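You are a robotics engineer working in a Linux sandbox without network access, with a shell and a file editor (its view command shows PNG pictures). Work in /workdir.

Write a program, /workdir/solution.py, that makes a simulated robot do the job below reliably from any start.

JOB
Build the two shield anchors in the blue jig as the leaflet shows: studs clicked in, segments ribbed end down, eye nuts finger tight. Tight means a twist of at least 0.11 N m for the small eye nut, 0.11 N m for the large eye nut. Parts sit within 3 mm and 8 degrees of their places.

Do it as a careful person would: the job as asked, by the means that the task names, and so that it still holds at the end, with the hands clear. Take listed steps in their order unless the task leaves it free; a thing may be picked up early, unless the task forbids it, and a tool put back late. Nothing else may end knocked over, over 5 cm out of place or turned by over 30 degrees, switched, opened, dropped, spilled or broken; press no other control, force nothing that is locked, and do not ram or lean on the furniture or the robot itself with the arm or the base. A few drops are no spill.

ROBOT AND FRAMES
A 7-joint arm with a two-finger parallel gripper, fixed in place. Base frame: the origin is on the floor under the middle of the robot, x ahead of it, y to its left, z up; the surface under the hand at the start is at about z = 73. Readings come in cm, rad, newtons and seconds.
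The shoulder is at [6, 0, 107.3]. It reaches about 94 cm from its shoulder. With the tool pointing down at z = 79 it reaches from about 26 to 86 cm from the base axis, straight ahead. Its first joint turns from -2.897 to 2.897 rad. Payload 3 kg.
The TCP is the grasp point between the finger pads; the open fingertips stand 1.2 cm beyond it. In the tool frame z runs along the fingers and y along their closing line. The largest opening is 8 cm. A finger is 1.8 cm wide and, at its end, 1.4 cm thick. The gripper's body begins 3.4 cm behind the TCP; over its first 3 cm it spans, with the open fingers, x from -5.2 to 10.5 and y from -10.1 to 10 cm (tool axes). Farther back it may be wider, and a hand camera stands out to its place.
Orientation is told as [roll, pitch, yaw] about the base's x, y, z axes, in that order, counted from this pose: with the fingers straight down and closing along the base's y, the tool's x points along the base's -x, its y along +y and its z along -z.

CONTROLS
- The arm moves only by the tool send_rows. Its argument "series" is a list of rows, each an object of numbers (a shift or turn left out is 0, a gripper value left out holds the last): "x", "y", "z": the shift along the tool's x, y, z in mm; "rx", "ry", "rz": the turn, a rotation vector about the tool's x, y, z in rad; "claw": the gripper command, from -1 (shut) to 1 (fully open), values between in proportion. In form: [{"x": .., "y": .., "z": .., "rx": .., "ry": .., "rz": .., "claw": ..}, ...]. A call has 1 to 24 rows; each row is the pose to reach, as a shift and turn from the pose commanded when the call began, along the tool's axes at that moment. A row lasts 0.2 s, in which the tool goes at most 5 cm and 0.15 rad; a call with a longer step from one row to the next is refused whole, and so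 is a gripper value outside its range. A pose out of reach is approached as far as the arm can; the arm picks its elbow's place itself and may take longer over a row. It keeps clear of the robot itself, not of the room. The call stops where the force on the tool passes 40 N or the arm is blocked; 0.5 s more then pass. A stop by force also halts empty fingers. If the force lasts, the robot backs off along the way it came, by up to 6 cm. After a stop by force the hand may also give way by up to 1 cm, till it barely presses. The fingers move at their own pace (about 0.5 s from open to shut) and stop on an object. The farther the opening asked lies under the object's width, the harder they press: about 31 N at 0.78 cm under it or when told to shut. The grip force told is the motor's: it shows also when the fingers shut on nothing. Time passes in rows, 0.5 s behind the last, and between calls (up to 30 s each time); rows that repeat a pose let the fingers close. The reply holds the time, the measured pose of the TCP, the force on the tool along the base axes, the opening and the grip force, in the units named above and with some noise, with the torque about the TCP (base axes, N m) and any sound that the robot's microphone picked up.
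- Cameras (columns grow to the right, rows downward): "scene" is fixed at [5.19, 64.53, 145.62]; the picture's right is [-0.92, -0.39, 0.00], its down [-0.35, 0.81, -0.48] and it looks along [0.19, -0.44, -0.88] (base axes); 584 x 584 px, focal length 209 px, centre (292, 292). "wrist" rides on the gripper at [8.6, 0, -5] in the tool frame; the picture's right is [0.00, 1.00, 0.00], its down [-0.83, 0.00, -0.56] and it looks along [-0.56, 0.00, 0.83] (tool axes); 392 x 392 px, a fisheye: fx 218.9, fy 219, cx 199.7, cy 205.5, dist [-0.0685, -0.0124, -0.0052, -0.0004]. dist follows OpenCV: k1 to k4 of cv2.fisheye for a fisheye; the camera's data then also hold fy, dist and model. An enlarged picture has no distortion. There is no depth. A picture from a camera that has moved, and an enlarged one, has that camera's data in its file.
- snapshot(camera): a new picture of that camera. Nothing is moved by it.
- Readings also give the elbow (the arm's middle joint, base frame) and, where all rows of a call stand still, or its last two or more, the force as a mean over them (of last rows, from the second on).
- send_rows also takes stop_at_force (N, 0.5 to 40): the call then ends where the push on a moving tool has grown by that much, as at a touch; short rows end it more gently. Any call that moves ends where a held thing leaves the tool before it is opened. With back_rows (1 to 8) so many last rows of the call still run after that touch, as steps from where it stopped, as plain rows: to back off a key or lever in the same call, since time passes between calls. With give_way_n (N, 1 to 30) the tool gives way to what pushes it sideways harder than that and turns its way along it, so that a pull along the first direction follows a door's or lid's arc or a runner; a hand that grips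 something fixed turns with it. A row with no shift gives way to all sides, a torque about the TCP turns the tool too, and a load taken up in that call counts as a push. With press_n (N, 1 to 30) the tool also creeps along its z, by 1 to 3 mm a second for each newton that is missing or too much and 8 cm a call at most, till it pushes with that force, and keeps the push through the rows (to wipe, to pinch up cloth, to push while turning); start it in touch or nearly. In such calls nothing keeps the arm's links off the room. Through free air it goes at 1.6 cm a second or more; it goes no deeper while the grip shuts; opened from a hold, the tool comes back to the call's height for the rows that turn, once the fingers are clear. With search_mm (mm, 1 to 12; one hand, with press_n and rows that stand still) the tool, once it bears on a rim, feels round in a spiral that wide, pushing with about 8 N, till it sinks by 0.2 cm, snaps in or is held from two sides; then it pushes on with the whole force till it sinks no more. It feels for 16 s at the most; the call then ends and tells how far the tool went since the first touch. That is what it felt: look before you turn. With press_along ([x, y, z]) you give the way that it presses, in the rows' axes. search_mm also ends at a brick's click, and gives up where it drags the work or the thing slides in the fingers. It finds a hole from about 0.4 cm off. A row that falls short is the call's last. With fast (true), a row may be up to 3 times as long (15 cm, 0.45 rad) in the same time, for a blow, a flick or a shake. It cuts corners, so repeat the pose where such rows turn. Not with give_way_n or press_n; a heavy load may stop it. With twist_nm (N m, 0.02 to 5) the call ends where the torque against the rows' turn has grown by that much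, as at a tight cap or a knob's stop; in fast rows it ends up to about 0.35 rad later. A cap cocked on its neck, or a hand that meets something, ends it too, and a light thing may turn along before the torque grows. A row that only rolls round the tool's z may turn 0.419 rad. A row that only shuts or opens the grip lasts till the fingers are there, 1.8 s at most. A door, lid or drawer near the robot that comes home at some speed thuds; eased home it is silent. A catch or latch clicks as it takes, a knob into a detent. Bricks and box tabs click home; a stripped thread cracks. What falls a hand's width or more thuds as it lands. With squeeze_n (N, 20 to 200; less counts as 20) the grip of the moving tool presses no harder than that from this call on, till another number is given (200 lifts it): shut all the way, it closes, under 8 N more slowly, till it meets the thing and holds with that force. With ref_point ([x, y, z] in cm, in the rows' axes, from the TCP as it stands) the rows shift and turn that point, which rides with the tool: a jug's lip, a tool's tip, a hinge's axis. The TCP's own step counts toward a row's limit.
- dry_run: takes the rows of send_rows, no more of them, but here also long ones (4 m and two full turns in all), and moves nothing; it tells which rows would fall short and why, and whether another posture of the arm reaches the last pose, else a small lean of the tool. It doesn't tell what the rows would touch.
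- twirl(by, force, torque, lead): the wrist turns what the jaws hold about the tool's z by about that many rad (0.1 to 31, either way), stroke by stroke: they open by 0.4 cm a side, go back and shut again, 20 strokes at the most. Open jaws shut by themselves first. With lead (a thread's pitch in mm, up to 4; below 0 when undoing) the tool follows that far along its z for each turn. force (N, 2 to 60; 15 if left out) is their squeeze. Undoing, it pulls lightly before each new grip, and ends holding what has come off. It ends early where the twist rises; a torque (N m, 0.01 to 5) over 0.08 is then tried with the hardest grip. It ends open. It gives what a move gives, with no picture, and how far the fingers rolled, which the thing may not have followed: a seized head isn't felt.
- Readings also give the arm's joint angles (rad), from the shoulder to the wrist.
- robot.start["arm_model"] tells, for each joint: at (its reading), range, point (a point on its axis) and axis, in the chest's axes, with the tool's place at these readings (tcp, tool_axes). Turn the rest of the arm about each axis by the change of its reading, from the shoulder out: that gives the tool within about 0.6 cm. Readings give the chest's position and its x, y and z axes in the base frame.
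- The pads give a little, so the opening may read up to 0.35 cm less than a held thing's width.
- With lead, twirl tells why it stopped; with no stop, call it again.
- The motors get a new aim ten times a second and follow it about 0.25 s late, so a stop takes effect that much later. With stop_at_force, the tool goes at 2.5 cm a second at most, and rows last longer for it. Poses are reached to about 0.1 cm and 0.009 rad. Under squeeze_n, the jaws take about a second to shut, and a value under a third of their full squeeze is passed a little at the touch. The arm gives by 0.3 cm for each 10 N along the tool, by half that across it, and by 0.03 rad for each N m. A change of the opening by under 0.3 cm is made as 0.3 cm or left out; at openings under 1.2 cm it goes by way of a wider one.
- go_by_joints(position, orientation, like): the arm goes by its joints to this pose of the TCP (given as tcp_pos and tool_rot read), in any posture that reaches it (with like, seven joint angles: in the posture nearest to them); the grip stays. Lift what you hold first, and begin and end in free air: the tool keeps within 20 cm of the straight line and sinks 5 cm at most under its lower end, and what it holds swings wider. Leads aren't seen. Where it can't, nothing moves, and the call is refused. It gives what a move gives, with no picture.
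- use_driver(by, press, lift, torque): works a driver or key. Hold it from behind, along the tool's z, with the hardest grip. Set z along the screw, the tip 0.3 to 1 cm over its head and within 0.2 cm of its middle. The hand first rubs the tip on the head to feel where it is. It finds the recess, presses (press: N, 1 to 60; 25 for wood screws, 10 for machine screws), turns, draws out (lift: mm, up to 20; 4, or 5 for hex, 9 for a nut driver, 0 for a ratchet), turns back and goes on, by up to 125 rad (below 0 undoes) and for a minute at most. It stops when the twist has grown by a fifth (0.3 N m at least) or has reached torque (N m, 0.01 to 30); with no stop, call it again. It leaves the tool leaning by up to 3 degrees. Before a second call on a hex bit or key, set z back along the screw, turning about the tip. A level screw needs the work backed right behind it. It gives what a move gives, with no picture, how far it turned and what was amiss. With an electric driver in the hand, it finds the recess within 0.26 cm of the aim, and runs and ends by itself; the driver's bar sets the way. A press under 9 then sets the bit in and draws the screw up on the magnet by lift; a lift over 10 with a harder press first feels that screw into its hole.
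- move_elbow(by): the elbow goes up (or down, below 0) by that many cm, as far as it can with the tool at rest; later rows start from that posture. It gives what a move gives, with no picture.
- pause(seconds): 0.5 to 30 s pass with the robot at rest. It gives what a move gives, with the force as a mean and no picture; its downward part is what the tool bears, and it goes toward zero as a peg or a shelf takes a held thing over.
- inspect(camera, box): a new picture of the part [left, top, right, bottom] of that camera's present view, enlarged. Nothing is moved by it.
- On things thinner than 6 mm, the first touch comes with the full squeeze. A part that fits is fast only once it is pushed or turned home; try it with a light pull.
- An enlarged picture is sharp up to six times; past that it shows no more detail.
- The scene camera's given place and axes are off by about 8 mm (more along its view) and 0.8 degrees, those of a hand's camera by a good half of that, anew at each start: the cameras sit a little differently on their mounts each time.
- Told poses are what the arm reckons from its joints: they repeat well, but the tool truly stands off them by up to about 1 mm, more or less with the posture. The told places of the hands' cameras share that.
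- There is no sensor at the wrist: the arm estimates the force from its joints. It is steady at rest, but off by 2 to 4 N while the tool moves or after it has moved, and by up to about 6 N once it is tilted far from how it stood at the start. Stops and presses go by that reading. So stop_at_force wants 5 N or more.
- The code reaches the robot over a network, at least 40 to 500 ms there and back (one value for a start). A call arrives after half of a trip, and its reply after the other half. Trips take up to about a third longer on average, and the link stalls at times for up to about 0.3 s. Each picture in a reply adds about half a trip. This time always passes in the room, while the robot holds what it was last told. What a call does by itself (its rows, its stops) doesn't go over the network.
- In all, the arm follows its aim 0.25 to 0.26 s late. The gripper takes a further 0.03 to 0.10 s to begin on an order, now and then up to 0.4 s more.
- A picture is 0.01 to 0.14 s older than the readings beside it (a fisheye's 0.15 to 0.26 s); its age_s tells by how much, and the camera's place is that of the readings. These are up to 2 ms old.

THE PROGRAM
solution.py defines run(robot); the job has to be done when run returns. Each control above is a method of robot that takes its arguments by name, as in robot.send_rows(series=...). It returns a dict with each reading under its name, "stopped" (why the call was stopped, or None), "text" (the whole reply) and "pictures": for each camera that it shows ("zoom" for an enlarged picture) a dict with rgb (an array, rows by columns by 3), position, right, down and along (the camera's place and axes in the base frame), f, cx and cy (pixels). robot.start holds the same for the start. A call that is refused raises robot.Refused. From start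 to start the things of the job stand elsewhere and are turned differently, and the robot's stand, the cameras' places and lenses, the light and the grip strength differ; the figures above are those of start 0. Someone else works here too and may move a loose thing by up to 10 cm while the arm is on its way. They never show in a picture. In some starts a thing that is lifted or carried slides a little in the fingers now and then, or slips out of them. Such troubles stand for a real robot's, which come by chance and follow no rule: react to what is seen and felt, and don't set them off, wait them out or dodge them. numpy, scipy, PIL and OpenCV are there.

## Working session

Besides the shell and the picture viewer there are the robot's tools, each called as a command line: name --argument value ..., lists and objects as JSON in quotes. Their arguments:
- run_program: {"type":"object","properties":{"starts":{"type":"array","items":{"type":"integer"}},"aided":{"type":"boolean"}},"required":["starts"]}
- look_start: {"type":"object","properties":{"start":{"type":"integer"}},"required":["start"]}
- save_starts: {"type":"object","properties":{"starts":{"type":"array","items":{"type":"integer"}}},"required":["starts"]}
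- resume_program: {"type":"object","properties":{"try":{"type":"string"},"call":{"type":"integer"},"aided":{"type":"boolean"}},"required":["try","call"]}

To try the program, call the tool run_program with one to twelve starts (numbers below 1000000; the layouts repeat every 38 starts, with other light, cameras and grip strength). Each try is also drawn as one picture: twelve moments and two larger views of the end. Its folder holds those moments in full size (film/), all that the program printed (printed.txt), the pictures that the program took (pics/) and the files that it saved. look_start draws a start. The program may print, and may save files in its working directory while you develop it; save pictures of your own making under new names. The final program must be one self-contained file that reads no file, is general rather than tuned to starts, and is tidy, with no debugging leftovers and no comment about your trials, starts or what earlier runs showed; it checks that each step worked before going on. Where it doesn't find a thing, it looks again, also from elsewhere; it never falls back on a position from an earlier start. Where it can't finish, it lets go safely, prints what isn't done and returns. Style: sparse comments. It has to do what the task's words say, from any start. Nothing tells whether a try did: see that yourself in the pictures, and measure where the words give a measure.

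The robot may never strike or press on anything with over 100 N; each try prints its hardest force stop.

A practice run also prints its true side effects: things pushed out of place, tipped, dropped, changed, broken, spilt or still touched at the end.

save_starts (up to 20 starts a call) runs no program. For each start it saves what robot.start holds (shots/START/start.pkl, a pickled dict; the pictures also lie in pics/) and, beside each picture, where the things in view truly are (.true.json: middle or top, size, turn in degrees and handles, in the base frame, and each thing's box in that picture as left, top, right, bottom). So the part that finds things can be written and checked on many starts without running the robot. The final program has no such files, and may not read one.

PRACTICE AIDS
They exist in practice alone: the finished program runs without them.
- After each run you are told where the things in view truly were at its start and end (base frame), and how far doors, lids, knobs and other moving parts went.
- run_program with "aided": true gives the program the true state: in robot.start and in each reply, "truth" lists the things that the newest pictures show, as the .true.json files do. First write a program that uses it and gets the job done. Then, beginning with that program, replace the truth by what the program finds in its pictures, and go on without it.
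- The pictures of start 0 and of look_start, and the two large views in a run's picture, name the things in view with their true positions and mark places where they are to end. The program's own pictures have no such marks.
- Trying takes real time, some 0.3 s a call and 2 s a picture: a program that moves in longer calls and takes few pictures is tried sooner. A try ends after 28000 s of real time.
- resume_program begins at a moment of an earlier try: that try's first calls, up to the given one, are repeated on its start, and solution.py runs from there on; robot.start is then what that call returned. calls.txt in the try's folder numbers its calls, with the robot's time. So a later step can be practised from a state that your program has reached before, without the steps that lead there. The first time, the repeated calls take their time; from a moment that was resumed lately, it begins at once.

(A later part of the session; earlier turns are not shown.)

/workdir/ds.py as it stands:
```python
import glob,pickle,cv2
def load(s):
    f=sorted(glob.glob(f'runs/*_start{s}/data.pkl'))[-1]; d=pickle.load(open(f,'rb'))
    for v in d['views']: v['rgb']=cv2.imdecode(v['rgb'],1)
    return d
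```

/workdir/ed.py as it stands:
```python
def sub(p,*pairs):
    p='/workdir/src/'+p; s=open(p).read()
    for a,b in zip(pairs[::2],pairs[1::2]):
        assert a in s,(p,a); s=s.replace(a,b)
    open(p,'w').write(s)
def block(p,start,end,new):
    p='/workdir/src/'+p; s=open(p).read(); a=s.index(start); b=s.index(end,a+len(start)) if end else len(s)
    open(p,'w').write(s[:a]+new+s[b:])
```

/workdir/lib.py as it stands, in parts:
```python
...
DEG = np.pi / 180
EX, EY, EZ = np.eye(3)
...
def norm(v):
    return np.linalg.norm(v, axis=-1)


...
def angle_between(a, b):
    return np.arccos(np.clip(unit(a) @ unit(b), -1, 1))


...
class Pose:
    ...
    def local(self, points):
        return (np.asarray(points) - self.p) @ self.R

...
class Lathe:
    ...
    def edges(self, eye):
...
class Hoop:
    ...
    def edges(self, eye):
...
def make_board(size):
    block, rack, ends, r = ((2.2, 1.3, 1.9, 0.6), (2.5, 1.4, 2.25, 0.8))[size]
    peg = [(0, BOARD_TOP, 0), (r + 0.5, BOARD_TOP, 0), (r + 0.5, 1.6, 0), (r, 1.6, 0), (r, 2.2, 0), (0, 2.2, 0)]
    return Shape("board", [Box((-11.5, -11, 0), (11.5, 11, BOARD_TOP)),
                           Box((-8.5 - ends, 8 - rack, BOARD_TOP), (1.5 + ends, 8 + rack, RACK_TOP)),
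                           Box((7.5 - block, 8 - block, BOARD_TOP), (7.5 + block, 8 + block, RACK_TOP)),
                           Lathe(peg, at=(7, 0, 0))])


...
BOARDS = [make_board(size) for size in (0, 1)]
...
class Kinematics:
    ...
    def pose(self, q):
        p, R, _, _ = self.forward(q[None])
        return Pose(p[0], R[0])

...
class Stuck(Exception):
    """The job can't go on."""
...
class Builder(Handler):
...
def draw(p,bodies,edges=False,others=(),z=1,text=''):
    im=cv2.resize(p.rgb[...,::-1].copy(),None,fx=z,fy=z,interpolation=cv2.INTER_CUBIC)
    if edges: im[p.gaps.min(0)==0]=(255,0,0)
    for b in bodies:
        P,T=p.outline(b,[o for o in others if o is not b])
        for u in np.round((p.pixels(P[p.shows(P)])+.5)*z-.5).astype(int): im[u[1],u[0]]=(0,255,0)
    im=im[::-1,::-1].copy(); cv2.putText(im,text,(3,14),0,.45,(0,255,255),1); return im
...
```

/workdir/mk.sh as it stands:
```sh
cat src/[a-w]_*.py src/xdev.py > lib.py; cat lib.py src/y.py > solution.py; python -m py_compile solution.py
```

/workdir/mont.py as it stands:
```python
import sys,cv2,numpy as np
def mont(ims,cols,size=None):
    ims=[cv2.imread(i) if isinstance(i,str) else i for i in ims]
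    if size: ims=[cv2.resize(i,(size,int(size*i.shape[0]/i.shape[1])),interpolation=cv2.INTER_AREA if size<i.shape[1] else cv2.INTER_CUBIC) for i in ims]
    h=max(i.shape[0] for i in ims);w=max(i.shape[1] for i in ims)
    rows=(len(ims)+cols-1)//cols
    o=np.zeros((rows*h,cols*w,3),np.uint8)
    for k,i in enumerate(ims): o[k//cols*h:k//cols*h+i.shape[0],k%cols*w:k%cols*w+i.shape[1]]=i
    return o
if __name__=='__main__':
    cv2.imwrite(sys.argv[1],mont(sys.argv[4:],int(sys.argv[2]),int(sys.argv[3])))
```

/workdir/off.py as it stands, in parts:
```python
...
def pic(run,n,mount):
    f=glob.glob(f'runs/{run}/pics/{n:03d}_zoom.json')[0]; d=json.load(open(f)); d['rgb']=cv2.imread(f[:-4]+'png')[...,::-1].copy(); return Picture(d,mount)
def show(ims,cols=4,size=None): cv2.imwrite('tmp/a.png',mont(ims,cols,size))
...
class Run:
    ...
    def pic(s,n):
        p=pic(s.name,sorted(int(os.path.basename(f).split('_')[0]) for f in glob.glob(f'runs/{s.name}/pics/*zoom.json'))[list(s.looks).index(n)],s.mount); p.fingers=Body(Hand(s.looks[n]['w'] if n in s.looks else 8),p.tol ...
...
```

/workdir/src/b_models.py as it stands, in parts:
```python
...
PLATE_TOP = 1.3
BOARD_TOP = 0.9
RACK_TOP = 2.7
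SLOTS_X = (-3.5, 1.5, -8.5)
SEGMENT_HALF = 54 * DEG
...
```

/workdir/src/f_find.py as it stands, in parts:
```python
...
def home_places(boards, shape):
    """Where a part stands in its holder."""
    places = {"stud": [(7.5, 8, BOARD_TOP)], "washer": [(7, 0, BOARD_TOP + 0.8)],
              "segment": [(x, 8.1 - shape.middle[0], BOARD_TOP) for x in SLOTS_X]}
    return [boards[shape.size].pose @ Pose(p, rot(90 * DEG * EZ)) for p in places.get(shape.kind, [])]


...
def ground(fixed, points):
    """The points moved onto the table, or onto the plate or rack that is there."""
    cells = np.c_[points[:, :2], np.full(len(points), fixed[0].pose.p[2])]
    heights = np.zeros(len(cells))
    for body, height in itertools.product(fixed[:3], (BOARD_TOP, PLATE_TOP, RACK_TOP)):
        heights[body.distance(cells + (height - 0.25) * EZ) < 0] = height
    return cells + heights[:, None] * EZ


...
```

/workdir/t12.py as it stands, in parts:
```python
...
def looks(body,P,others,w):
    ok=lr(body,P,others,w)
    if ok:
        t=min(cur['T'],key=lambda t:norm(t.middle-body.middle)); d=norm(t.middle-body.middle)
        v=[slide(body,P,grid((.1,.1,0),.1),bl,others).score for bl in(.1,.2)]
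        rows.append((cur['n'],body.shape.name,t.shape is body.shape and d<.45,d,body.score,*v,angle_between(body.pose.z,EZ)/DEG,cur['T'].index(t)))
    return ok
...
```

```bash
cd /workdir && sed -i 's/(r, 2.2, 0), (0, 2.2, 0)/(r, 2.2, 1), (0, 2.2, 0)/' src/b_models.py && sed -n 112,165p src/a_geom.py && ./mk.sh && python -c "
from lib import *
print([len(b.edges(np.array(e,float))[0]) for b in BOARDS for e in ([0,-20,30],[7,0,30],[-30,0,5])])" && cat > src/z_survey.txt <<'E'
def _stop(self): raise Stuck('survey only')
Builder.make_room=_stop
Builder.undone=lambda s:['-']
E
cat src/z_survey.txt >> solution.py
```

```text
    def __init__(self, profile, half=np.pi, at=(0, 0, 0), step=0.25):
        self.profile = np.array(profile, float)
        self.half, self.at, self.step = half, np.array(at, float), step
        corners = self.profile[:, :2]
        self.sides = list(zip(corners, np.roll(corners, -1, 0)))
        pieces = []
        for r, z, crease in self.profile:
            if crease:
                n = int(max(5, 2 * half * r / step * crease))
                a = ((np.arange(n) + 0.5) / n * 2 - 1) * half
                pieces.append((r * heading(a) + z * EZ, heading(a + np.pi / 2)))
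        if half < np.pi:
            for a, b in self.sides:
                if norm(b - a) > 0.25:
                    pieces += [self.meridian(a, b, s * half) for s in (-1, 1)]
        self.creases = join(pieces)
        self.low = corners[:, 1].min() - 1
        size = (corners.max(0) - [0, self.low] + 1) / self.CELL
        mask = np.zeros((int(size[1]), int(size[0])), np.uint8)
        cv2.fillPoly(mask, [np.round((corners - [0, self.low]) / self.CELL).astype(np.int32)], 1)
        edt = ndimage.distance_transform_edt
        self.field = ((edt(1 - mask) - np.maximum(edt(mask) - 1, 0)) * self.CELL).astype('f4')

    def meridian(self, a, b, angle):
        u = heading(angle)
        step = self.step * (1.5 if norm(b - a) > 1.5 else 0.8)
        return line_samples(a[0] * u + a[1] * EZ, b[0] * u + b[1] * EZ, step)

    def edges(self, eye):
        eye = eye - self.at
        pieces = [self.creases]
        rho, phi = np.hypot(*eye[:2]) + 1e-6, np.arctan2(eye[1], eye[0])
        for a, b in self.sides:
            if b[1] - a[1] > 0.25:
                c = (a[0] + (b[0] - a[0]) / (b[1] - a[1]) * (eye[2] - a[1])) / rho
                if abs(c) < 1:
                    angles = wrap(phi + np.arccos(c) * np.array([-1, 1]))
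                    pieces += [self.meridian(a, b, x) for x in angles if abs(x) <= self.half]
        points, tangents = join(pieces)
        return points + self.at, tangents

    def distance(self, points):
        x, y, z = (points[..., k] - self.at[k] for k in range(3))
        r = np.sqrt(x * x + y * y)
        rows, cols = self.field.shape
        i = np.clip((z - self.low) / self.CELL + 0.5, 0, rows - 1).astype(int)
        j = np.minimum(r / self.CELL + 0.5, cols - 1).astype(int)
        d = self.field[i, j]
        if self.half < np.pi:
            d = np.maximum(d, np.abs(y) * np.cos(self.half) - x * np.sin(self.half))
        return d

    def surface(self, step):
[329, 296, 310, 335, 298, 325]
```

run_program --starts '[43]' --aided true

```text
start 43: the program ran to its end; ended at 246 s after 187 calls; force stops 0; side effects: none; picture: runs/037_start43/film.png
truly, at the start (base frame, cm): small shield segment middle [24.1, 60.0, 77.6], turned -40.0 degrees; small shield segment middle [27.9, 56.8, 77.6], turned -40.0 degrees; small shield segment middle [31.7, 53.6, 77.6], turned -40.0 degrees; small spring band middle [12.7, 51.6, 74.3], turned 37.0 degrees; small shield ferrule middle [38.3, 60.0, 73.6], turned 55.0 degrees; small shield washer middle [30.7, 43.8, 74.8], turned -40.0 degrees; large shield segment middle [56.2, 14.8, 78.2], turned -173.0 degrees; large shield segment middle [67.7, 13.8, 78.2], turned -85.0 degrees; large shield segment middle [81.4, 19.3, 77.3], turned -135.0 degrees; large spring band middle [63.5, 36.5, 73.5], turned 170.0 degrees; large shield ferrule middle [74.2, 21.9, 73.6], turned -36.0 degrees; large shield washer middle [69.1, 1.9, 74.8], turned -54.0 degrees; small cone stud middle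 [36.3, 49.6, 79.3], turned -40.0 degrees; small eye nut middle [39.4, 25.2, 74.2], turned -93.0 degrees; large cone stud middle [75.8, 6.2, 80.1], turned -54.0 degrees; large eye nut middle [75.0, -5.8, 74.5], turned -51.0 degrees
truly, at the end (base frame, cm): small shield segment middle [24.1, 60.0, 77.6], turned -40.0 degrees; small shield segment middle [27.9, 56.8, 77.6], turned -40.0 degrees; small shield segment middle [31.7, 53.6, 77.6], turned -40.0 degrees; small spring band middle [12.7, 51.6, 74.3], turned 37.0 degrees; small shield ferrule middle [38.3, 60.0, 73.6], turned 55.0 degrees; small shield washer middle [30.7, 43.8, 74.8], turned -40.0 degrees; large shield segment middle [56.2, 14.8, 78.2], turned -173.0 degrees; large shield segment middle [67.7, 13.8, 78.2], turned -85.0 degrees; large shield segment middle [81.4, 19.3, 77.3], turned -135.0 degrees; large spring band middle [63.5, 36.5, 73.5], turned 170.0 degrees; large shield ferrule middle [74.2, 21.9, 73.6], turned -36.0 degrees; large shield washer middle [69.1, 1.9, 74.8], turned -54.0 degrees; small cone stud middle [36.3, 49.6, 79.3], turned -40.0 degrees; small eye nut middle [39.4, 25.2, 74.2], turned -93.0 degrees; large cone stud middle [75.8, 6.2, 80.1], turned -54.0 degrees; large eye nut middle [75.0, -5.8, 74.5], turned -51.0 degrees
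Stopped: survey only.
Not done: -
real 158 cpu 28 MB 319
```

```bash
cd /workdir && cat > sv.py <<'E'
# survey quality per run: furniture scores, doubtful parts, best false candidate
from off import *
for n in sys.argv[1:]:
  F=sorted(glob.glob(f'runs/{n}/survey*.pkl')); k=0
  while k+1<len(F) and len(Run(n,k).loose)<16 and not F[k+1].endswith('m.pkl'): k+=1
  R=Run(n,k); out=[]; E=[]
  for x in R.loose:
        T=[t for t in R.T if t.shape is x.shape]
        if not T: continue
        t=min(T,key=lambda t:norm(t.middle-x.middle)); e=norm(t.middle-x.middle); a,b=angle_between(x.pose.z,EZ)/DEG,angle_between(t.pose.z,EZ)/DEG; E.append(e)
        if e>.3 or abs(a-b)>8 or x.score<.72: out.append('%s %.2f e%.2f t%.0f/%.0f'%(x.shape.name,x.score,e,a,b))
  print(n,F[k][-8:-4],len(R.loose),'fix',*['%.2f'%x.score for x in R.fixed[1:]],R.J.local(R.fixed[4].pose.p)[:2].round(),'e%.2f'%np.median(E or [0]),out)
E
python sv.py 037_start43; cut -c1-120 runs/037_start43/cands.txt; cat > t15.py <<'E'
from off import *
ims=[]
for n in sys.argv[1:]:
    R=Run(n)
    for k,l in R.looks.items():
        if l['r'] in(29,14): ims.append(draw(R.pic(k),R.fixed[3:]))
    for k in [k for k,l in R.looks.items() if l['r']==16][::3]: ims.append(draw(R.pic(k),R.fixed[:3]+R.loose))
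show(ims,6,215)
E
python t15.py 037_start43
```

```text
037_start43 0186 16 fix 0.61 0.62 0.83 0.78 [ 5. 19.] e0.18 ['large washer 0.91 e0.51 t0/0']
[80, 82] small stud 0.75 vote 0.00 [-0.15  0.44] True TRUE 0.14 [36.2 49.6 79.2]
[84, 86] small segment 0.80 vote 0.00 [-0.34  0.89] True TRUE 0.24 [27.9 56.8 77.4]
[84, 86] small segment 0.79 vote 0.00 [-0.35  0.87] True TRUE 0.24 [31.7 53.6 77.4]
[84, 86] small segment 0.74 vote 0.00 [-0.27  0.76] True TRUE 0.25 [24.  60.1 77.4]
[88, 90] small washer 0.73 vote 0.00 [-0.04  0.45] True TRUE 0.13 [30.7 43.7 74.7]
[92, 94] large stud 0.62 vote 0.00 [-0.15  0.44] True TRUE 0.16 [75.7  6.2 80. ]
[100, 102] large washer 0.70 vote 0.00 [-0.01  0.38] True TRUE 0.26 [69.1  1.9 74.5]
[104, 106] small ferrule 0.66 vote 0.75 [-0.11 -0.11] True TRUE 0.21 [38.2 59.9 73.5]
[108, 110] large band 0.80 vote 0.80 [-0.77 -0.12] True TRUE 0.27 [63.5 36.4 73.3]
[112, 114] large eye nut 0.77 vote 0.79 [-0.14  0.34] True TRUE 0.10 [75.  -5.8 74.4]
[116, 118] small eye nut 0.77 vote 0.75 [-0.27  0.38] True TRUE 0.11 [39.4 25.2 74.1]
[120, 122] small band 0.74 vote 0.60 [-0.71 -0.05] True TRUE 0.20 [12.7 51.5 74.1]
[124, 126] large ferrule 0.68 vote 0.78 [-0.08 -0.14] True TRUE 0.19 [74.1 21.9 73.4]
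[156, 158] large segment 0.66 vote 0.70 [-0.18  0.62] True TRUE 0.20 [56.1 14.8 78. ]
[172, 174] large segment 0.69 vote 0.72 [-0.15  0.33] True TRUE 0.20 [81.3 19.3 77.2]
[184, 186] large segment 0.69 vote 0.64 [-0.16  0.76] True TRUE 0.27 [67.4 13.7 78.2]
```

View /workdir/tmp/a.png

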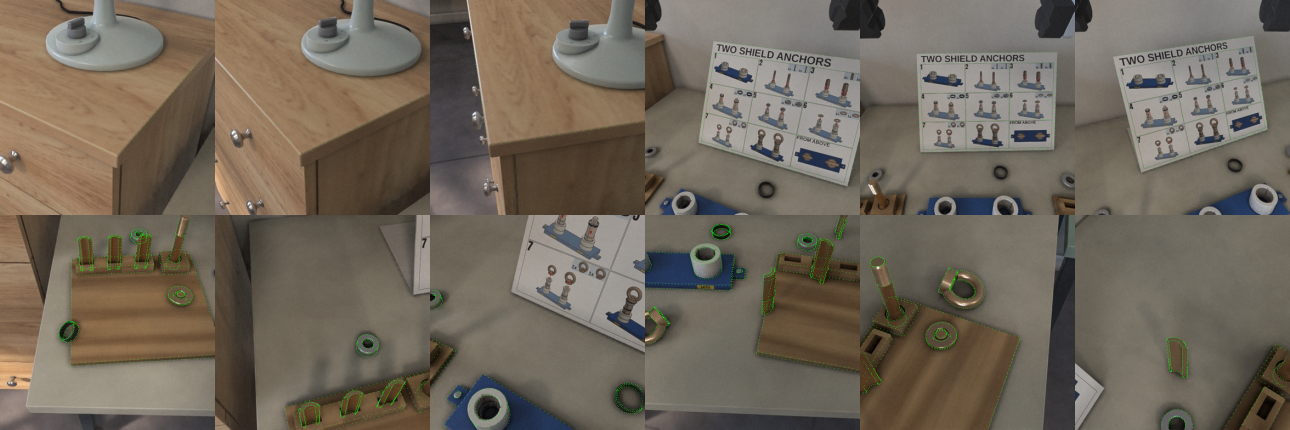

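```bash
cd /workdir && cat > e1.py <<'E'
from ed import *
sub('b_models.py','RACK_TOP = 2.7\n','PEG_SHOULDER = 1.7\nRACK_TOP = 2.7\n',
'peg = [(0, BOARD_TOP, 0), (r + 0.5, BOARD_TOP, 0), (r + 0.5, 1.6, 0), (r, 1.6, 0), (r, 2.2, 1), (0, 2.2, 0)]',
'peg = [(0, BOARD_TOP, 0), (r + 0.5, BOARD_TOP, 0), (r + 0.5, PEG_SHOULDER, 0), (r, PEG_SHOULDER, 0), (r, 2.2, 1),\n           (0, 2.2, 0)]')
sub('f_find.py','BOARD_TOP + 0.8)','PEG_SHOULDER)','(BOARD_TOP, PLATE_TOP, RACK_TOP)','(BOARD_TOP, PLATE_TOP, PEG_SHOULDER, RACK_TOP)')
E
python e1.py; ./mk.sh
```

```text
(no output)
```

run_program --starts '[51,54,94,58,6,9,11,12,14,15,17,19]' --aided true

```text
start 51: the program ran to its end; ended at 1106 s after 770 calls; force stops 0; side effects: none; picture: runs/038_start51/film.png
truly, at the start (base frame, cm): small shield segment middle [63.2, 29.1, 77.6], turned -90.0 degrees; small shield segment middle [63.2, 24.1, 77.6], turned -90.0 degrees; small shield segment middle [63.2, 19.1, 77.6], turned -90.0 degrees; small spring band middle [38.0, -4.7, 73.5], turned -170.0 degrees; small shield ferrule middle [39.7, 4.7, 73.6], turned -37.0 degrees; small shield washer middle [55.1, 13.6, 74.8], turned -90.0 degrees; large shield segment middle [62.7, -11.0, 77.3], turned -159.0 degrees; large shield segment middle [63.1, -16.9, 77.3], turned 151.0 degrees; large shield segment middle [62.7, -20.8, 77.3], turned 177.0 degrees; large spring band middle [34.0, -38.8, 73.5], turned -145.0 degrees; large shield ferrule middle [41.0, -21.3, 74.1], turned -12.0 degrees; large shield washer middle [50.0, -41.5, 74.8], turned -90.0 degrees; small cone stud middle [63.1, 13.1, 79.3], turned -90.0 degrees; small eye nut middle [47.0, 14.4, 75.1], turned 58.0 degrees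; large cone stud middle [58.0, -42.0, 80.1], turned -90.0 degrees; large eye nut middle [56.3, -55.5, 74.5], turned 61.0 degrees
truly, at the end (base frame, cm): small shield segment middle [55.0, 0.0, 79.7], turned -90.0 degrees; small shield segment middle [53.5, -0.9, 79.7], turned 150.0 degrees; small shield segment middle [53.5, 0.9, 79.7], turned 30.0 degrees; small spring band middle [54.0, -0.1, 80.2], turned -123.0 degrees; small shield washer middle [54.1, 0.0, 83.7], turned -106.0 degrees; large shield segment middle [53.4, -11.9, 80.3], turned 30.0 degrees; large shield segment middle [53.4, -14.1, 80.3], turned 150.0 degrees; large spring band middle [54.0, -12.9, 80.2], turned -113.0 degrees; large shield ferrule middle [54.0, -13.0, 84.2], turned -58.0 degrees; large shield washer middle [54.0, -13.0, 84.9], turned -61.0 degrees; small cone stud middle [54.0, 0.0, 79.8], turned -105.0 degrees; small eye nut middle [54.0, 0.0, 86.9], turned 144.0 degrees; large cone stud middle [54.0, -13.0, 80.6], turned -60.0 degrees; large eye nut middle [54.0, -13.0, 88.8], turned 26.0 degrees; shield anchor leaflet middle [78.8, -0.3, 86.3], turned -88.0 degrees; large shield parts board middle [50.0, -34.5, 74.3], turned -90.0 degrees
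Both anchors are built and tight.
real 1010 cpu 64 MB 292

start 54: the program ran to its end; ended at 2214 s after 1439 calls; force stops 0; side effects: none; picture: runs/038_start54/film.png
truly, at the start (base frame, cm): small shield segment middle [30.2, 72.9, 77.6], turned -46.0 degrees; small shield segment middle [33.7, 69.3, 77.6], turned -46.0 degrees; small shield segment middle [37.2, 65.7, 77.6], turned -46.0 degrees; small spring band middle [11.9, 51.9, 73.5], turned 161.0 degrees; small shield ferrule middle [41.4, 51.0, 74.0], turned -76.0 degrees; small shield washer middle [35.3, 56.1, 74.8], turned -46.0 degrees; large shield segment middle [63.2, 41.1, 77.3], turned 43.0 degrees; large shield segment middle [79.7, 34.6, 77.3], turned -53.0 degrees; large shield segment middle [72.4, 4.9, 77.3], turned 128.0 degrees; large spring band middle [60.5, 13.2, 74.4], turned 28.0 degrees; large shield ferrule middle [47.9, 32.1, 73.6], turned 156.0 degrees; large shield washer middle [71.8, 13.1, 74.8], turned -45.0 degrees; small cone stud middle [41.4, 61.4, 79.3], turned -46.0 degrees; small eye nut middle [39.9, 39.6, 74.2], turned 95.0 degrees; large cone stud middle [77.8, 18.4, 80.1], turned -45.0 degrees; large eye nut middle [81.6, 25.2, 74.5], turned 120.0 degrees
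truly, at the end (base frame, cm): small shield segment middle [54.4, 55.9, 73.5], turned -93.0 degrees; small shield segment middle [45.6, 44.1, 79.7], turned -164.0 degrees; small shield segment middle [44.1, 45.6, 79.7], turned 74.0 degrees; small spring band middle [11.9, 51.9, 73.5], turned 161.0 degrees; small shield ferrule middle [25.8, 59.2, 74.5], turned -122.0 degrees; small shield washer middle [35.3, 56.1, 74.8], turned -46.0 degrees; large shield segment middle [63.2, 41.1, 77.3], turned 43.0 degrees; large shield segment middle [62.6, 22.4, 78.2], turned -30.0 degrees; large shield segment middle [72.4, 4.9, 77.3], turned 128.0 degrees; large spring band middle [60.5, 13.2, 74.4], turned 28.0 degrees; large shield ferrule middle [47.9, 32.1, 73.6], turned 156.0 degrees; large shield washer middle [71.8, 13.1, 74.8], turned -45.0 degrees; small cone stud middle [45.3, 45.3, 79.8], turned -59.0 degrees; small eye nut middle [39.9, 39.6, 74.2], turned 95.0 degrees; large cone stud middle [54.4, 36.1, 80.6], turned -29.0 degrees; large eye nut middle [81.6, 25.2, 74.5], turned 120.0 degrees
the small segment slipped out
the small segment can't be gripped where it lies
the small segment can't be gripped where it lies
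the small segment can't be gripped where it lies
the small segment can't be gripped where it lies
the small segment can't be gripped where it lies
Stopped: the small segment couldn't be fitted.
Not done: small washer not fitted; large washer not fitted; small eye nut not fitted; large band not fitted; large segment not fitted; large eye nut not fitted; large segment not fitted; small band not fitted; small ferrule not fitted; large ferrule not fitted; large segment not fitted; small segment not fitted; small eye nut not tight; large eye nut not tight
real 2446 cpu 1138 MB 335

start 94: the program ran to its end; ended at 1795 s after 1049 calls; force stops 0; side effects: none; picture: runs/038_start94/film.png
truly, at the start (base frame, cm): small shield segment middle [37.7, 80.8, 77.6], turned -51.0 degrees; small shield segment middle [40.8, 76.9, 77.6], turned -51.0 degrees; small shield segment middle [44.0, 73.1, 77.6], turned -51.0 degrees; small spring band middle [26.0, 57.6, 73.5], turned 142.0 degrees; small shield ferrule middle [30.2, 48.9, 73.6], turned 140.0 degrees; small shield washer middle [41.2, 63.7, 74.8], turned -51.0 degrees; large shield segment middle [48.0, 35.1, 73.6], turned 21.0 degrees; large shield segment middle [54.5, 29.4, 73.6], turned -149.0 degrees; large shield segment middle [84.5, 36.2, 77.3], turned -177.0 degrees; large spring band middle [77.6, 33.8, 73.5], turned 100.0 degrees; large shield ferrule middle [69.0, 37.4, 73.6], turned -32.0 degrees; large shield washer middle [71.0, 12.7, 74.8], turned -40.0 degrees; small cone stud middle [47.7, 68.3, 79.3], turned -51.0 degrees; small eye nut middle [44.0, 42.4, 74.2], turned 76.0 degrees; large cone stud middle [76.5, 18.6, 80.1], turned -40.0 degrees; large eye nut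 middle [67.3, 6.0, 75.4], turned -166.0 degrees
truly, at the end (base frame, cm): small shield segment middle [49.1, 47.8, 79.7], turned -167.0 degrees; small shield segment middle [47.8, 49.1, 79.7], turned 77.0 degrees; small spring band middle [48.8, 48.9, 80.2], turned 72.0 degrees; small shield washer middle [48.8, 48.9, 83.7], turned -60.0 degrees; large shield segment middle [58.8, 40.4, 80.3], turned -45.0 degrees; large shield segment middle [56.8, 39.9, 80.3], turned 74.0 degrees; large shield segment middle [58.3, 38.4, 80.3], turned -166.0 degrees; large spring band middle [58.0, 39.6, 80.2], turned 99.0 degrees; large shield ferrule middle [58.0, 39.6, 84.2], turned 13.0 degrees; large shield washer middle [58.0, 39.6, 84.9], turned -1.0 degrees; small cone stud middle [48.8, 48.8, 79.8], turned -60.0 degrees; small eye nut middle [48.8, 48.8, 86.9], turned -155.0 degrees; large cone stud middle [58.0, 39.6, 80.6], turned -30.0 degrees; large eye nut middle [58.0, 39.6, 88.8], turned 26.0 degrees; shield anchor leaflet middle [78.8, 62.9, 86.3], turned -41.0 degrees; large shield parts board middle [65.6, 17.2, 74.3], turned -40.0 degrees
the large segment has moved
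Both anchors are built and tight.
real 1429 cpu 117 MB 325

start 58: the program ran to its end; ended at 1299 s after 870 calls; force stops 1, the hardest at 50 N; side effects: none; picture: runs/038_start58/film.png
truly, at the start (base frame, cm): small shield segment middle [23.2, 79.8, 77.6], turned -50.0 degrees; small shield segment middle [26.5, 76.0, 77.6], turned -50.0 degrees; small shield segment middle [29.7, 72.2, 77.6], turned -50.0 degrees; small spring band middle [32.6, 41.3, 73.5], turned 121.0 degrees; small shield ferrule middle [45.7, 70.2, 73.6], turned -85.0 degrees; small shield washer middle [27.1, 62.7, 74.8], turned -50.0 degrees; large shield segment middle [59.6, 54.2, 77.3], turned 123.0 degrees; large shield segment middle [64.4, 32.0, 78.2], turned -17.0 degrees; large shield segment middle [67.2, 29.4, 78.2], turned -146.0 degrees; large spring band middle [77.2, 17.3, 73.5], turned -9.0 degrees; large shield ferrule middle [64.0, 14.1, 74.3], turned 117.0 degrees; large shield washer middle [68.2, 23.7, 74.8], turned -45.0 degrees; small cone stud middle [33.5, 67.5, 79.3], turned -50.0 degrees; small eye nut middle [38.6, 81.1, 74.2], turned -146.0 degrees; large cone stud middle [74.2, 29.0, 80.1], turned -45.0 degrees; large eye nut middle [46.9, 22.3, 74.5], turned -10.0 degrees
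truly, at the end (base frame, cm): small spring band middle [41.7, 55.9, 80.2], turned 121.0 degrees; large shield segment middle [49.7, 47.0, 80.3], turned 75.0 degrees; large shield segment middle [51.2, 45.5, 80.3], turned -165.0 degrees; large spring band middle [50.9, 46.7, 80.2], turned 0.0 degrees; large shield ferrule middle [50.9, 46.7, 84.2], turned 99.0 degrees; large shield washer middle [51.0, 46.7, 84.9], turned -16.0 degrees; small cone stud middle [41.7, 55.9, 79.8], turned -61.0 degrees; small eye nut middle [41.7, 55.9, 86.9], turned -154.0 degrees; large cone stud middle [50.9, 46.7, 80.6], turned -31.0 degrees; large eye nut middle [50.9, 46.7, 88.8], turned 42.0 degrees; small shield parts board middle [22.5, 68.1, 74.3], turned -50.0 degrees; shield anchor leaflet middle [70.5, 72.5, 86.3], turned -49.0 degrees
the large segment slipped out
the small eye nut can't be gripped where it lies
Both anchors are built and tight.
real 1193 cpu 72 MB 294

start 6: the program ran to its end; ended at 1159 s after 802 calls; force stops 0; side effects: none; picture: runs/038_start6/film.png
truly, at the start (base frame, cm): small shield segment middle [26.9, 69.4, 77.6], turned -45.0 degrees; small shield segment middle [30.5, 65.8, 77.6], turned -45.0 degrees; small shield segment middle [34.0, 62.3, 77.6], turned -45.0 degrees; small spring band middle [41.4, 40.9, 73.5], turned 28.0 degrees; small shield ferrule middle [31.8, 36.0, 73.6], turned 126.0 degrees; small shield washer middle [32.2, 52.7, 74.8], turned -45.0 degrees; large shield segment middle [38.7, 35.5, 77.3], turned -115.0 degrees; large shield segment middle [78.3, 27.2, 78.2], turned -53.0 degrees; large shield segment middle [81.3, 23.2, 78.2], turned -53.0 degrees; large spring band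 middle [50.8, 51.7, 73.5], turned -145.0 degrees; large shield ferrule middle [35.1, 28.0, 73.6], turned 97.0 degrees; large shield washer middle [78.0, 14.0, 74.8], turned -53.0 degrees; small cone stud middle [38.2, 58.0, 79.3], turned -45.0 degrees; small eye nut middle [46.3, 68.6, 74.2], turned -28.0 degrees; large cone stud middle [84.8, 18.3, 80.1], turned -53.0 degrees; large eye nut middle [57.1, 9.7, 74.5], turned 173.0 degrees
truly, at the end (base frame, cm): small shield segment middle [45.5, 44.3, 79.7], turned -166.0 degrees; small spring band middle [45.3, 45.3, 80.2], turned 73.0 degrees; small shield washer middle [45.3, 45.3, 83.7], turned -60.0 degrees; large shield segment middle [54.8, 34.9, 80.3], turned -166.0 degrees; large shield segment middle [53.2, 36.4, 80.3], turned 77.0 degrees; large spring band middle [54.4, 36.0, 80.2], turned 162.0 degrees; large shield ferrule middle [54.5, 36.1, 84.2], turned 66.0 degrees; large shield washer middle [54.5, 36.1, 84.9], turned -31.0 degrees; small eye nut middle [45.3, 45.3, 86.9], turned -101.0 degrees; large cone stud middle [54.4, 36.1, 80.6], turned -30.0 degrees; large eye nut middle [54.4, 36.1, 88.8], turned 41.0 degrees; shield anchor leaflet middle [77.3, 56.1, 86.3], turned -47.0 degrees; small shield parts board middle [27.2, 57.6, 74.3], turned -45.0 degrees
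Both anchors are built and tight.
real 1054 cpu 60 MB 279

start 9: the program ran to its end; ended at 1299 s after 897 calls; force stops 0; side effects: none; picture: runs/038_start9/film.png
truly, at the start (base frame, cm): small shield segment middle [27.6, 74.4, 77.6], turned -40.0 degrees; small shield segment middle [31.4, 71.2, 77.6], turned -40.0 degrees; small shield segment middle [35.2, 67.9, 77.6], turned -40.0 degrees; small spring band middle [34.9, 43.1, 73.5], turned 124.0 degrees; small shield ferrule middle [22.2, 39.5, 73.6], turned 87.0 degrees; small shield washer middle [34.2, 58.2, 74.8], turned -40.0 degrees; large shield segment middle [65.1, 35.7, 77.3], turned -112.0 degrees; large shield segment middle [66.4, 26.0, 78.2], turned 148.0 degrees; large shield segment middle [81.8, 16.8, 77.3], turned 136.0 degrees; large spring band middle [59.8, 43.4, 73.5], turned 93.0 degrees; large shield ferrule middle [36.4, 27.5, 73.6], turned -142.0 degrees; large shield washer middle [65.4, 9.6, 74.8], turned -56.0 degrees; small cone stud middle [39.7, 64.0, 79.3], turned -40.0 degrees; small eye nut middle [30.8, 51.4, 75.1], turned 113.0 degrees; large cone stud middle [72.3, 13.6, 80.1], turned -56.0 degrees; large eye nut middle [80.0, 33.3, 74.5], turned -136.0 degrees
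truly, at the end (base frame, cm): small shield segment middle [40.7, 49.1, 79.7], turned 76.0 degrees; small spring band middle [41.7, 48.8, 80.2], turned 103.0 degrees; small shield washer middle [41.7, 48.8, 83.7], turned -30.0 degrees; large shield segment middle [51.2, 38.4, 80.3], turned -166.0 degrees; large shield segment middle [49.7, 39.9, 80.3], turned 75.0 degrees; large spring band middle [50.8, 39.6, 80.2], turned 128.0 degrees; large shield ferrule middle [50.9, 39.7, 84.2], turned -158.0 degrees; large shield washer middle [50.9, 39.6, 84.9], turned -15.0 degrees; small cone stud middle [41.7, 48.8, 79.8], turned -44.0 degrees; small eye nut middle [41.7, 48.8, 86.9], turned -159.0 degrees; large cone stud middle [50.9, 39.6, 80.6], turned -31.0 degrees; large eye nut middle [50.9, 39.6, 88.8], turned 56.0 degrees; shield anchor leaflet middle [63.7, 62.7, 86.3], turned -43.0 degrees; small shield parts board middle [28.9, 62.7, 74.3], turned -40.0 degrees
the large band isn't in its place
Both anchors are built and tight.
real 1175 cpu 87 MB 308

start 11: the program ran to its end; ended at 1050 s after 764 calls; force stops 0; side effects: none; picture: runs/038_start11/film.png
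truly, at the start (base frame, cm): small shield segment middle [23.4, 69.9, 77.6], turned -49.0 degrees; small shield segment middle [26.6, 66.2, 77.6], turned -49.0 degrees; small shield segment middle [29.9, 62.4, 77.6], turned -49.0 degrees; small spring band middle [11.9, 46.3, 73.5], turned -51.0 degrees; small shield ferrule middle [14.1, 71.6, 73.6], turned -114.0 degrees; small shield washer middle [27.4, 52.9, 74.8], turned -49.0 degrees; large shield segment middle [42.2, 44.4, 77.3], turned 108.0 degrees; large shield segment middle [38.4, 24.2, 77.3], turned -65.0 degrees; large shield segment middle [71.6, 21.6, 78.2], turned -48.0 degrees; large spring band middle [31.3, 32.1, 73.5], turned 127.0 degrees; large shield ferrule middle [37.5, 15.9, 73.6], turned -72.0 degrees; large shield washer middle [69.2, 12.1, 74.8], turned -48.0 degrees; small cone stud middle [33.8, 57.8, 79.3], turned -49.0 degrees; small eye nut middle [27.6, 26.1, 74.2], turned 124.0 degrees; large cone stud middle [75.5, 17.0, 80.1], turned -48.0 degrees; large eye nut middle [58.2, 17.8, 75.4], turned -143.0 degrees
truly, at the end (base frame, cm): small spring band middle [34.7, 41.7, 80.2], turned -133.0 degrees; large shield segment middle [44.1, 31.4, 80.3], turned -165.0 degrees; large shield segment middle [42.7, 32.8, 80.3], turned 75.0 degrees; large spring band middle [43.8, 32.5, 80.2], turned 171.0 degrees; large shield ferrule middle [43.8, 32.6, 84.2], turned -87.0 degrees; large shield washer middle [43.9, 32.6, 84.9], turned 15.0 degrees; small eye nut middle [34.6, 41.7, 86.9], turned -98.0 degrees; large cone stud middle [43.8, 32.5, 80.6], turned -14.0 degrees; large eye nut middle [43.8, 32.5, 88.8], turned 68.0 degrees; shield anchor leaflet middle [64.1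, 52.8, 86.3], turned -47.0 degrees; small shield parts board middle [22.8, 58.2, 74.3], turned -49.0 degrees
Both anchors are built and tight.
real 989 cpu 63 MB 287

start 12: the program ran to its end; ended at 1153 s after 779 calls; force stops 0; side effects: none; picture: runs/038_start12/film.png
truly, at the start (base frame, cm): small shield segment middle [13.0, 78.3, 77.6], turned -41.0 degrees; small shield segment middle [16.7, 75.0, 77.6], turned -41.0 degrees; small shield segment middle [20.5, 71.7, 77.6], turned -41.0 degrees; small spring band middle [7.1, 64.3, 74.4], turned 110.0 degrees; small shield ferrule middle [4.5, 71.8, 74.5], turned -154.0 degrees; small shield washer middle [19.2, 62.0, 74.8], turned -41.0 degrees; large shield segment middle [50.3, 52.8, 77.3], turned 166.0 degrees; large shield segment middle [49.6, 59.5, 77.3], turned -108.0 degrees; large shield segment middle [66.9, 42.6, 78.2], turned -33.0 degrees; large spring band middle [44.2, 28.6, 73.5], turned -153.0 degrees; large shield ferrule middle [27.0, 43.6, 73.6], turned -30.0 degrees; large shield washer middle [67.1, 32.8, 74.8], turned -33.0 degrees; small cone stud middle [24.9, 67.6, 79.3], turned -41.0 degrees; small eye nut middle [36.4, 72.2, 74.2], turned -3.0 degrees; large cone stud middle [71.8, 39.3, 80.1], turned -33.0 degrees; large eye nut middle [77.6, 21.3, 74.5], turned -21.0 degrees
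truly, at the end (base frame, cm): small spring band middle [34.6, 55.9, 80.2], turned 78.0 degrees; small shield washer middle [34.6, 55.9, 83.7], turned -60.0 degrees; large shield segment middle [42.6, 47.0, 80.3], turned 75.0 degrees; large shield segment middle [44.1, 45.5, 80.3], turned -165.0 degrees; large spring band middle [43.8, 46.7, 80.2], turned -153.0 degrees; large shield ferrule middle [43.8, 46.7, 84.2], turned -60.0 degrees; large shield washer middle [43.8, 46.7, 84.9], turned -16.0 degrees; small eye nut middle [34.6, 55.9, 86.9], turned -85.0 degrees; large cone stud middle [43.8, 46.7, 80.6], turned -14.0 degrees; large eye nut middle [43.8, 46.7, 88.8], turned 57.0 degrees; small shield parts board middle [14.0, 66.6, 74.3], turned -42.0 degrees; shield anchor leaflet middle [62.0, 71.9, 86.3], turned -42.0 degrees
the small band has moved
Both anchors are built and tight.
real 1019 cpu 64 MB 303

start 14: the program ran to its end; ended at 1272 s after 902 calls; force stops 0; side effects: none; picture: runs/038_start14/film.png
truly, at the start (base frame, cm): small shield segment middle [20.1, 50.9, 77.6], turned -35.0 degrees; small shield segment middle [24.2, 48.1, 77.6], turned -35.0 degrees; small shield segment middle [28.4, 45.3, 77.6], turned -35.0 degrees; small spring band middle [38.5, 29.3, 73.5], turned 38.0 degrees; small shield ferrule middle [31.9, 67.5, 73.6], turned -89.0 degrees; small shield washer middle [28.3, 35.5, 74.8], turned -35.0 degrees; large shield segment middle [35.0, 25.8, 77.3], turned 104.0 degrees; large shield segment middle [46.3, 14.4, 77.3], turned -148.0 degrees; large shield segment middle [67.8, 6.5, 78.2], turned 13.0 degrees; large spring band middle [46.5, 41.4, 73.5], turned 35.0 degrees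; large shield ferrule middle [59.2, 5.3, 74.5], turned 132.0 degrees; large shield washer middle [68.2, 0.0, 74.8], turned -52.0 degrees; small cone stud middle [33.3, 41.8, 79.3], turned -35.0 degrees; small eye nut middle [40.3, 50.2, 74.2], turned 140.0 degrees; large cone stud middle [74.8, 4.6, 80.1], turned -52.0 degrees; large eye nut middle [64.4, -6.8, 75.4], turned 135.0 degrees
truly, at the end (base frame, cm): small shield segment middle [40.7, 34.9, 79.7], turned 75.0 degrees; small spring band middle [41.8, 34.6, 80.2], turned 115.0 degrees; small shield washer middle [41.8, 34.7, 83.7], turned -75.0 degrees; large shield segment middle [51.2, 24.3, 80.3], turned -165.0 degrees; large shield segment middle [49.7, 25.8, 80.3], turned 75.0 degrees; large spring band middle [50.9, 25.5, 80.2], turned 90.0 degrees; large shield ferrule middle [51.0, 25.5, 84.2], turned 149.0 degrees; large shield washer middle [50.9, 25.5, 84.9], turned -15.0 degrees; small cone stud middle [41.7, 34.6, 79.8], turned -45.0 degrees; small eye nut middle [41.7, 34.6, 86.9], turned 171.0 degrees; large cone stud middle [50.9, 25.5, 80.6], turned -26.0 degrees; large eye nut middle [50.9, 25.5, 88.8], turned 68.0 degrees; shield anchor leaflet middle [73.0, 41.9, 86.3], turned -31.0 degrees; small shield parts board middle [22.5, 39.5, 74.3], turned -35.0 degrees; large shield parts board middle [63.9, 5.5, 74.3], turned -52.0 degrees
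the small band slipped out
Both anchors are built and tight.
real 1191 cpu 71 MB 301

start 15: the program ran to its end; ended at 1247 s after 759 calls; force stops 0; side effects: none; picture: runs/038_start15/film.png
truly, at the start (base frame, cm): small shield segment middle [19.5, 68.1, 77.6], turned -40.0 degrees; small shield segment middle [23.3, 64.9, 77.6], turned -40.0 degrees; small shield segment middle [27.1, 61.7, 77.6], turned -40.0 degrees; small spring band middle [24.9, 76.8, 73.5], turned 173.0 degrees; small shield ferrule middle [23.1, 47.5, 74.5], turned 151.0 degrees; small shield washer middle [26.1, 51.9, 74.8], turned -40.0 degrees; large shield segment middle [38.4, 34.0, 77.3], turned -148.0 degrees; large shield segment middle [76.8, 43.9, 77.3], turned 149.0 degrees; large shield segment middle [79.6, 39.1, 77.3], turned 140.0 degrees; large spring band middle [41.8, 28.7, 73.5], turned 33.0 degrees; large shield ferrule middle [52.3, 24.6, 74.5], turned 96.0 degrees; large shield washer middle [66.1, 16.4, 74.8], turned -48.0 degrees; small cone stud middle [31.7, 57.7, 79.3], turned -40.0 degrees; small eye nut middle [55.8, 53.8, 74.2], turned 99.0 degrees; large cone stud middle [72.4, 21.3, 80.1], turned -48.0 degrees; large eye nut middle [82.7, 12.6, 74.5], turned -38.0 degrees
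truly, at the end (base frame, cm): small shield segment middle [40.7, 49.1, 79.7], turned 75.0 degrees; small spring band middle [41.7, 48.8, 80.2], turned 151.0 degrees; small shield washer middle [41.7, 48.8, 83.7], turned -46.0 degrees; large shield segment middle [51.2, 38.4, 80.3], turned -165.0 degrees; large shield segment middle [49.7, 39.9, 80.3], turned 75.0 degrees; large spring band middle [50.9, 39.6, 80.2], turned -15.0 degrees; large shield ferrule middle [50.9, 39.6, 84.2], turned 109.0 degrees; large shield washer middle [50.9, 39.6, 84.9], turned -15.0 degrees; small cone stud middle [41.7, 48.8, 79.8], turned -44.0 degrees; small eye nut middle [41.7, 48.8, 86.9], turned -84.0 degrees; large cone stud middle [50.9, 39.6, 80.6], turned -14.0 degrees; large eye nut middle [50.9, 39.6, 88.8], turned 41.0 degrees; small shield parts board middle [20.8, 56.4, 74.3], turned -40.0 degrees; shield anchor leaflet middle [64.0, 70.1, 86.3], turned -52.0 degrees; large shield parts board middle [61.4, 21.6, 74.3], turned -48.0 degrees
Both anchors are built and tight.
real 1097 cpu 58 MB 288

start 17: the program ran to its end; ended at 1282 s after 846 calls; force stops 0; side effects: none; picture: runs/038_start17/film.png
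truly, at the start (base frame, cm): small shield segment middle [25.5, 70.9, 77.6], turned -44.0 degrees; small shield segment middle [29.1, 67.4, 77.6], turned -44.0 degrees; small shield segment middle [32.7, 63.9, 77.6], turned -44.0 degrees; small spring band middle [24.1, 39.9, 73.5], turned -43.0 degrees; small shield ferrule middle [54.2, 51.8, 73.6], turned 12.0 degrees; small shield washer middle [31.1, 54.3, 74.8], turned -44.0 degrees; large shield segment middle [38.6, 28.0, 77.3], turned -108.0 degrees; large shield segment middle [56.2, 41.3, 77.3], turned -159.0 degrees; large shield segment middle [82.0, 28.9, 77.3], turned 54.0 degrees; large spring band middle [50.0, 45.9, 73.5], turned -15.0 degrees; large shield ferrule middle [39.2, 19.2, 73.6], turned -113.0 degrees; large shield washer middle [65.9, 7.4, 74.8], turned -37.0 degrees; small cone stud middle [37.0, 59.7, 79.3], turned -44.0 degrees; small eye nut middle [32.8, 35.3, 74.2], turned -172.0 degrees; large cone stud middle [71.1, 13.4, 80.1], turned -37.0 degrees; large eye nut middle [71.2, 28.9, 74.5], turned -146.0 degrees
truly, at the end (base frame, cm): small shield segment middle [42.0, 40.7, 79.7], turned -165.0 degrees; small spring band middle [41.7, 41.8, 80.2], turned -54.0 degrees; small shield washer middle [41.7, 41.8, 83.7], turned -61.0 degrees; large shield segment middle [51.2, 31.4, 80.3], turned -165.0 degrees; large shield segment middle [49.7, 32.9, 80.3], turned 75.0 degrees; large spring band middle [50.9, 32.5, 80.2], turned 148.0 degrees; large shield ferrule middle [50.9, 32.6, 84.2], turned -114.0 degrees; large shield washer middle [50.9, 32.6, 84.9], turned -16.0 degrees; small cone stud middle [41.7, 41.7, 79.8], turned -59.0 degrees; small eye nut middle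 [41.7, 41.7, 86.9], turned -172.0 degrees; large cone stud middle [50.9, 32.5, 80.6], turned -15.0 degrees; large eye nut middle [50.9, 32.5, 88.8], turned 57.0 degrees; large shield parts board middle [60.3, 11.6, 74.3], turned -37.0 degrees; shield anchor leaflet middle [66.0, 61.1, 86.3], turned -42.0 degrees
Both anchors are built and tight.
real 1148 cpu 71 MB 311

start 19: the program ran to its end; ended at 1213 s after 858 calls; force stops 0; side effects: none; picture: runs/038_start19/film.png
truly, at the start (base frame, cm): small shield segment middle [18.1, 68.5, 77.6], turned -41.0 degrees; small shield segment middle [21.9, 65.2, 77.6], turned -41.0 degrees; small shield segment middle [25.7, 61.9, 77.6], turned -41.0 degrees; small spring band middle [5.4, 58.2, 74.4], turned 34.0 degrees; small shield ferrule middle [25.4, 38.9, 73.6], turned -110.0 degrees; small shield washer middle [24.5, 52.2, 74.8], turned -41.0 degrees; large shield segment middle [38.8, 29.7, 77.3], turned -150.0 degrees; large shield segment middle [74.0, 26.6, 78.2], turned -70.0 degrees; large shield segment middle [75.6, 21.9, 78.2], turned -70.0 degrees; large spring band middle [45.6, 46.7, 73.5], turned 93.0 degrees; large shield ferrule middle [59.3, 43.6, 73.6], turned 2.0 degrees; large shield washer middle [69.9, 14.0, 74.8], turned -70.0 degrees; small cone stud middle [30.2, 57.9, 79.3], turned -41.0 degrees; small eye nut middle [35.7, 34.4, 74.2], turned 14.0 degrees; large cone stud middle [77.6, 16.2, 80.1], turned -70.0 degrees; large eye nut middle [54.9, 5.2, 74.5], turned 109.0 degrees
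truly, at the end (base frame, cm): small shield segment middle [38.9, 46.0, 79.7], turned -45.0 degrees; small shield segment middle [38.5, 44.3, 79.7], turned -165.0 degrees; small spring band middle [38.1, 45.3, 80.2], turned 5.0 degrees; large shield segment middle [47.7, 34.9, 80.3], turned -166.0 degrees; large shield segment middle [46.2, 36.4, 80.3], turned 75.0 degrees; large spring band middle [47.3, 36.0, 80.2], turned -75.0 degrees; large shield ferrule middle [47.4, 36.1, 84.2], turned 2.0 degrees; large shield washer middle [47.4, 36.1, 84.9], turned -46.0 degrees; small cone stud middle [38.2, 45.3, 79.8], turned -44.0 degrees; small eye nut middle [38.2, 45.3, 86.9], turned -155.0 degrees; large cone stud middle [47.4, 36.1, 80.6], turned -45.0 degrees; large eye nut middle [47.4, 36.1, 88.8], turned 69.0 degrees; small shield parts board middle [19.3, 56.8, 74.3], turned -41.0 degrees
the small eye nut isn't in its place
Both anchors are built and tight.
real 1161 cpu 108 MB 286
```

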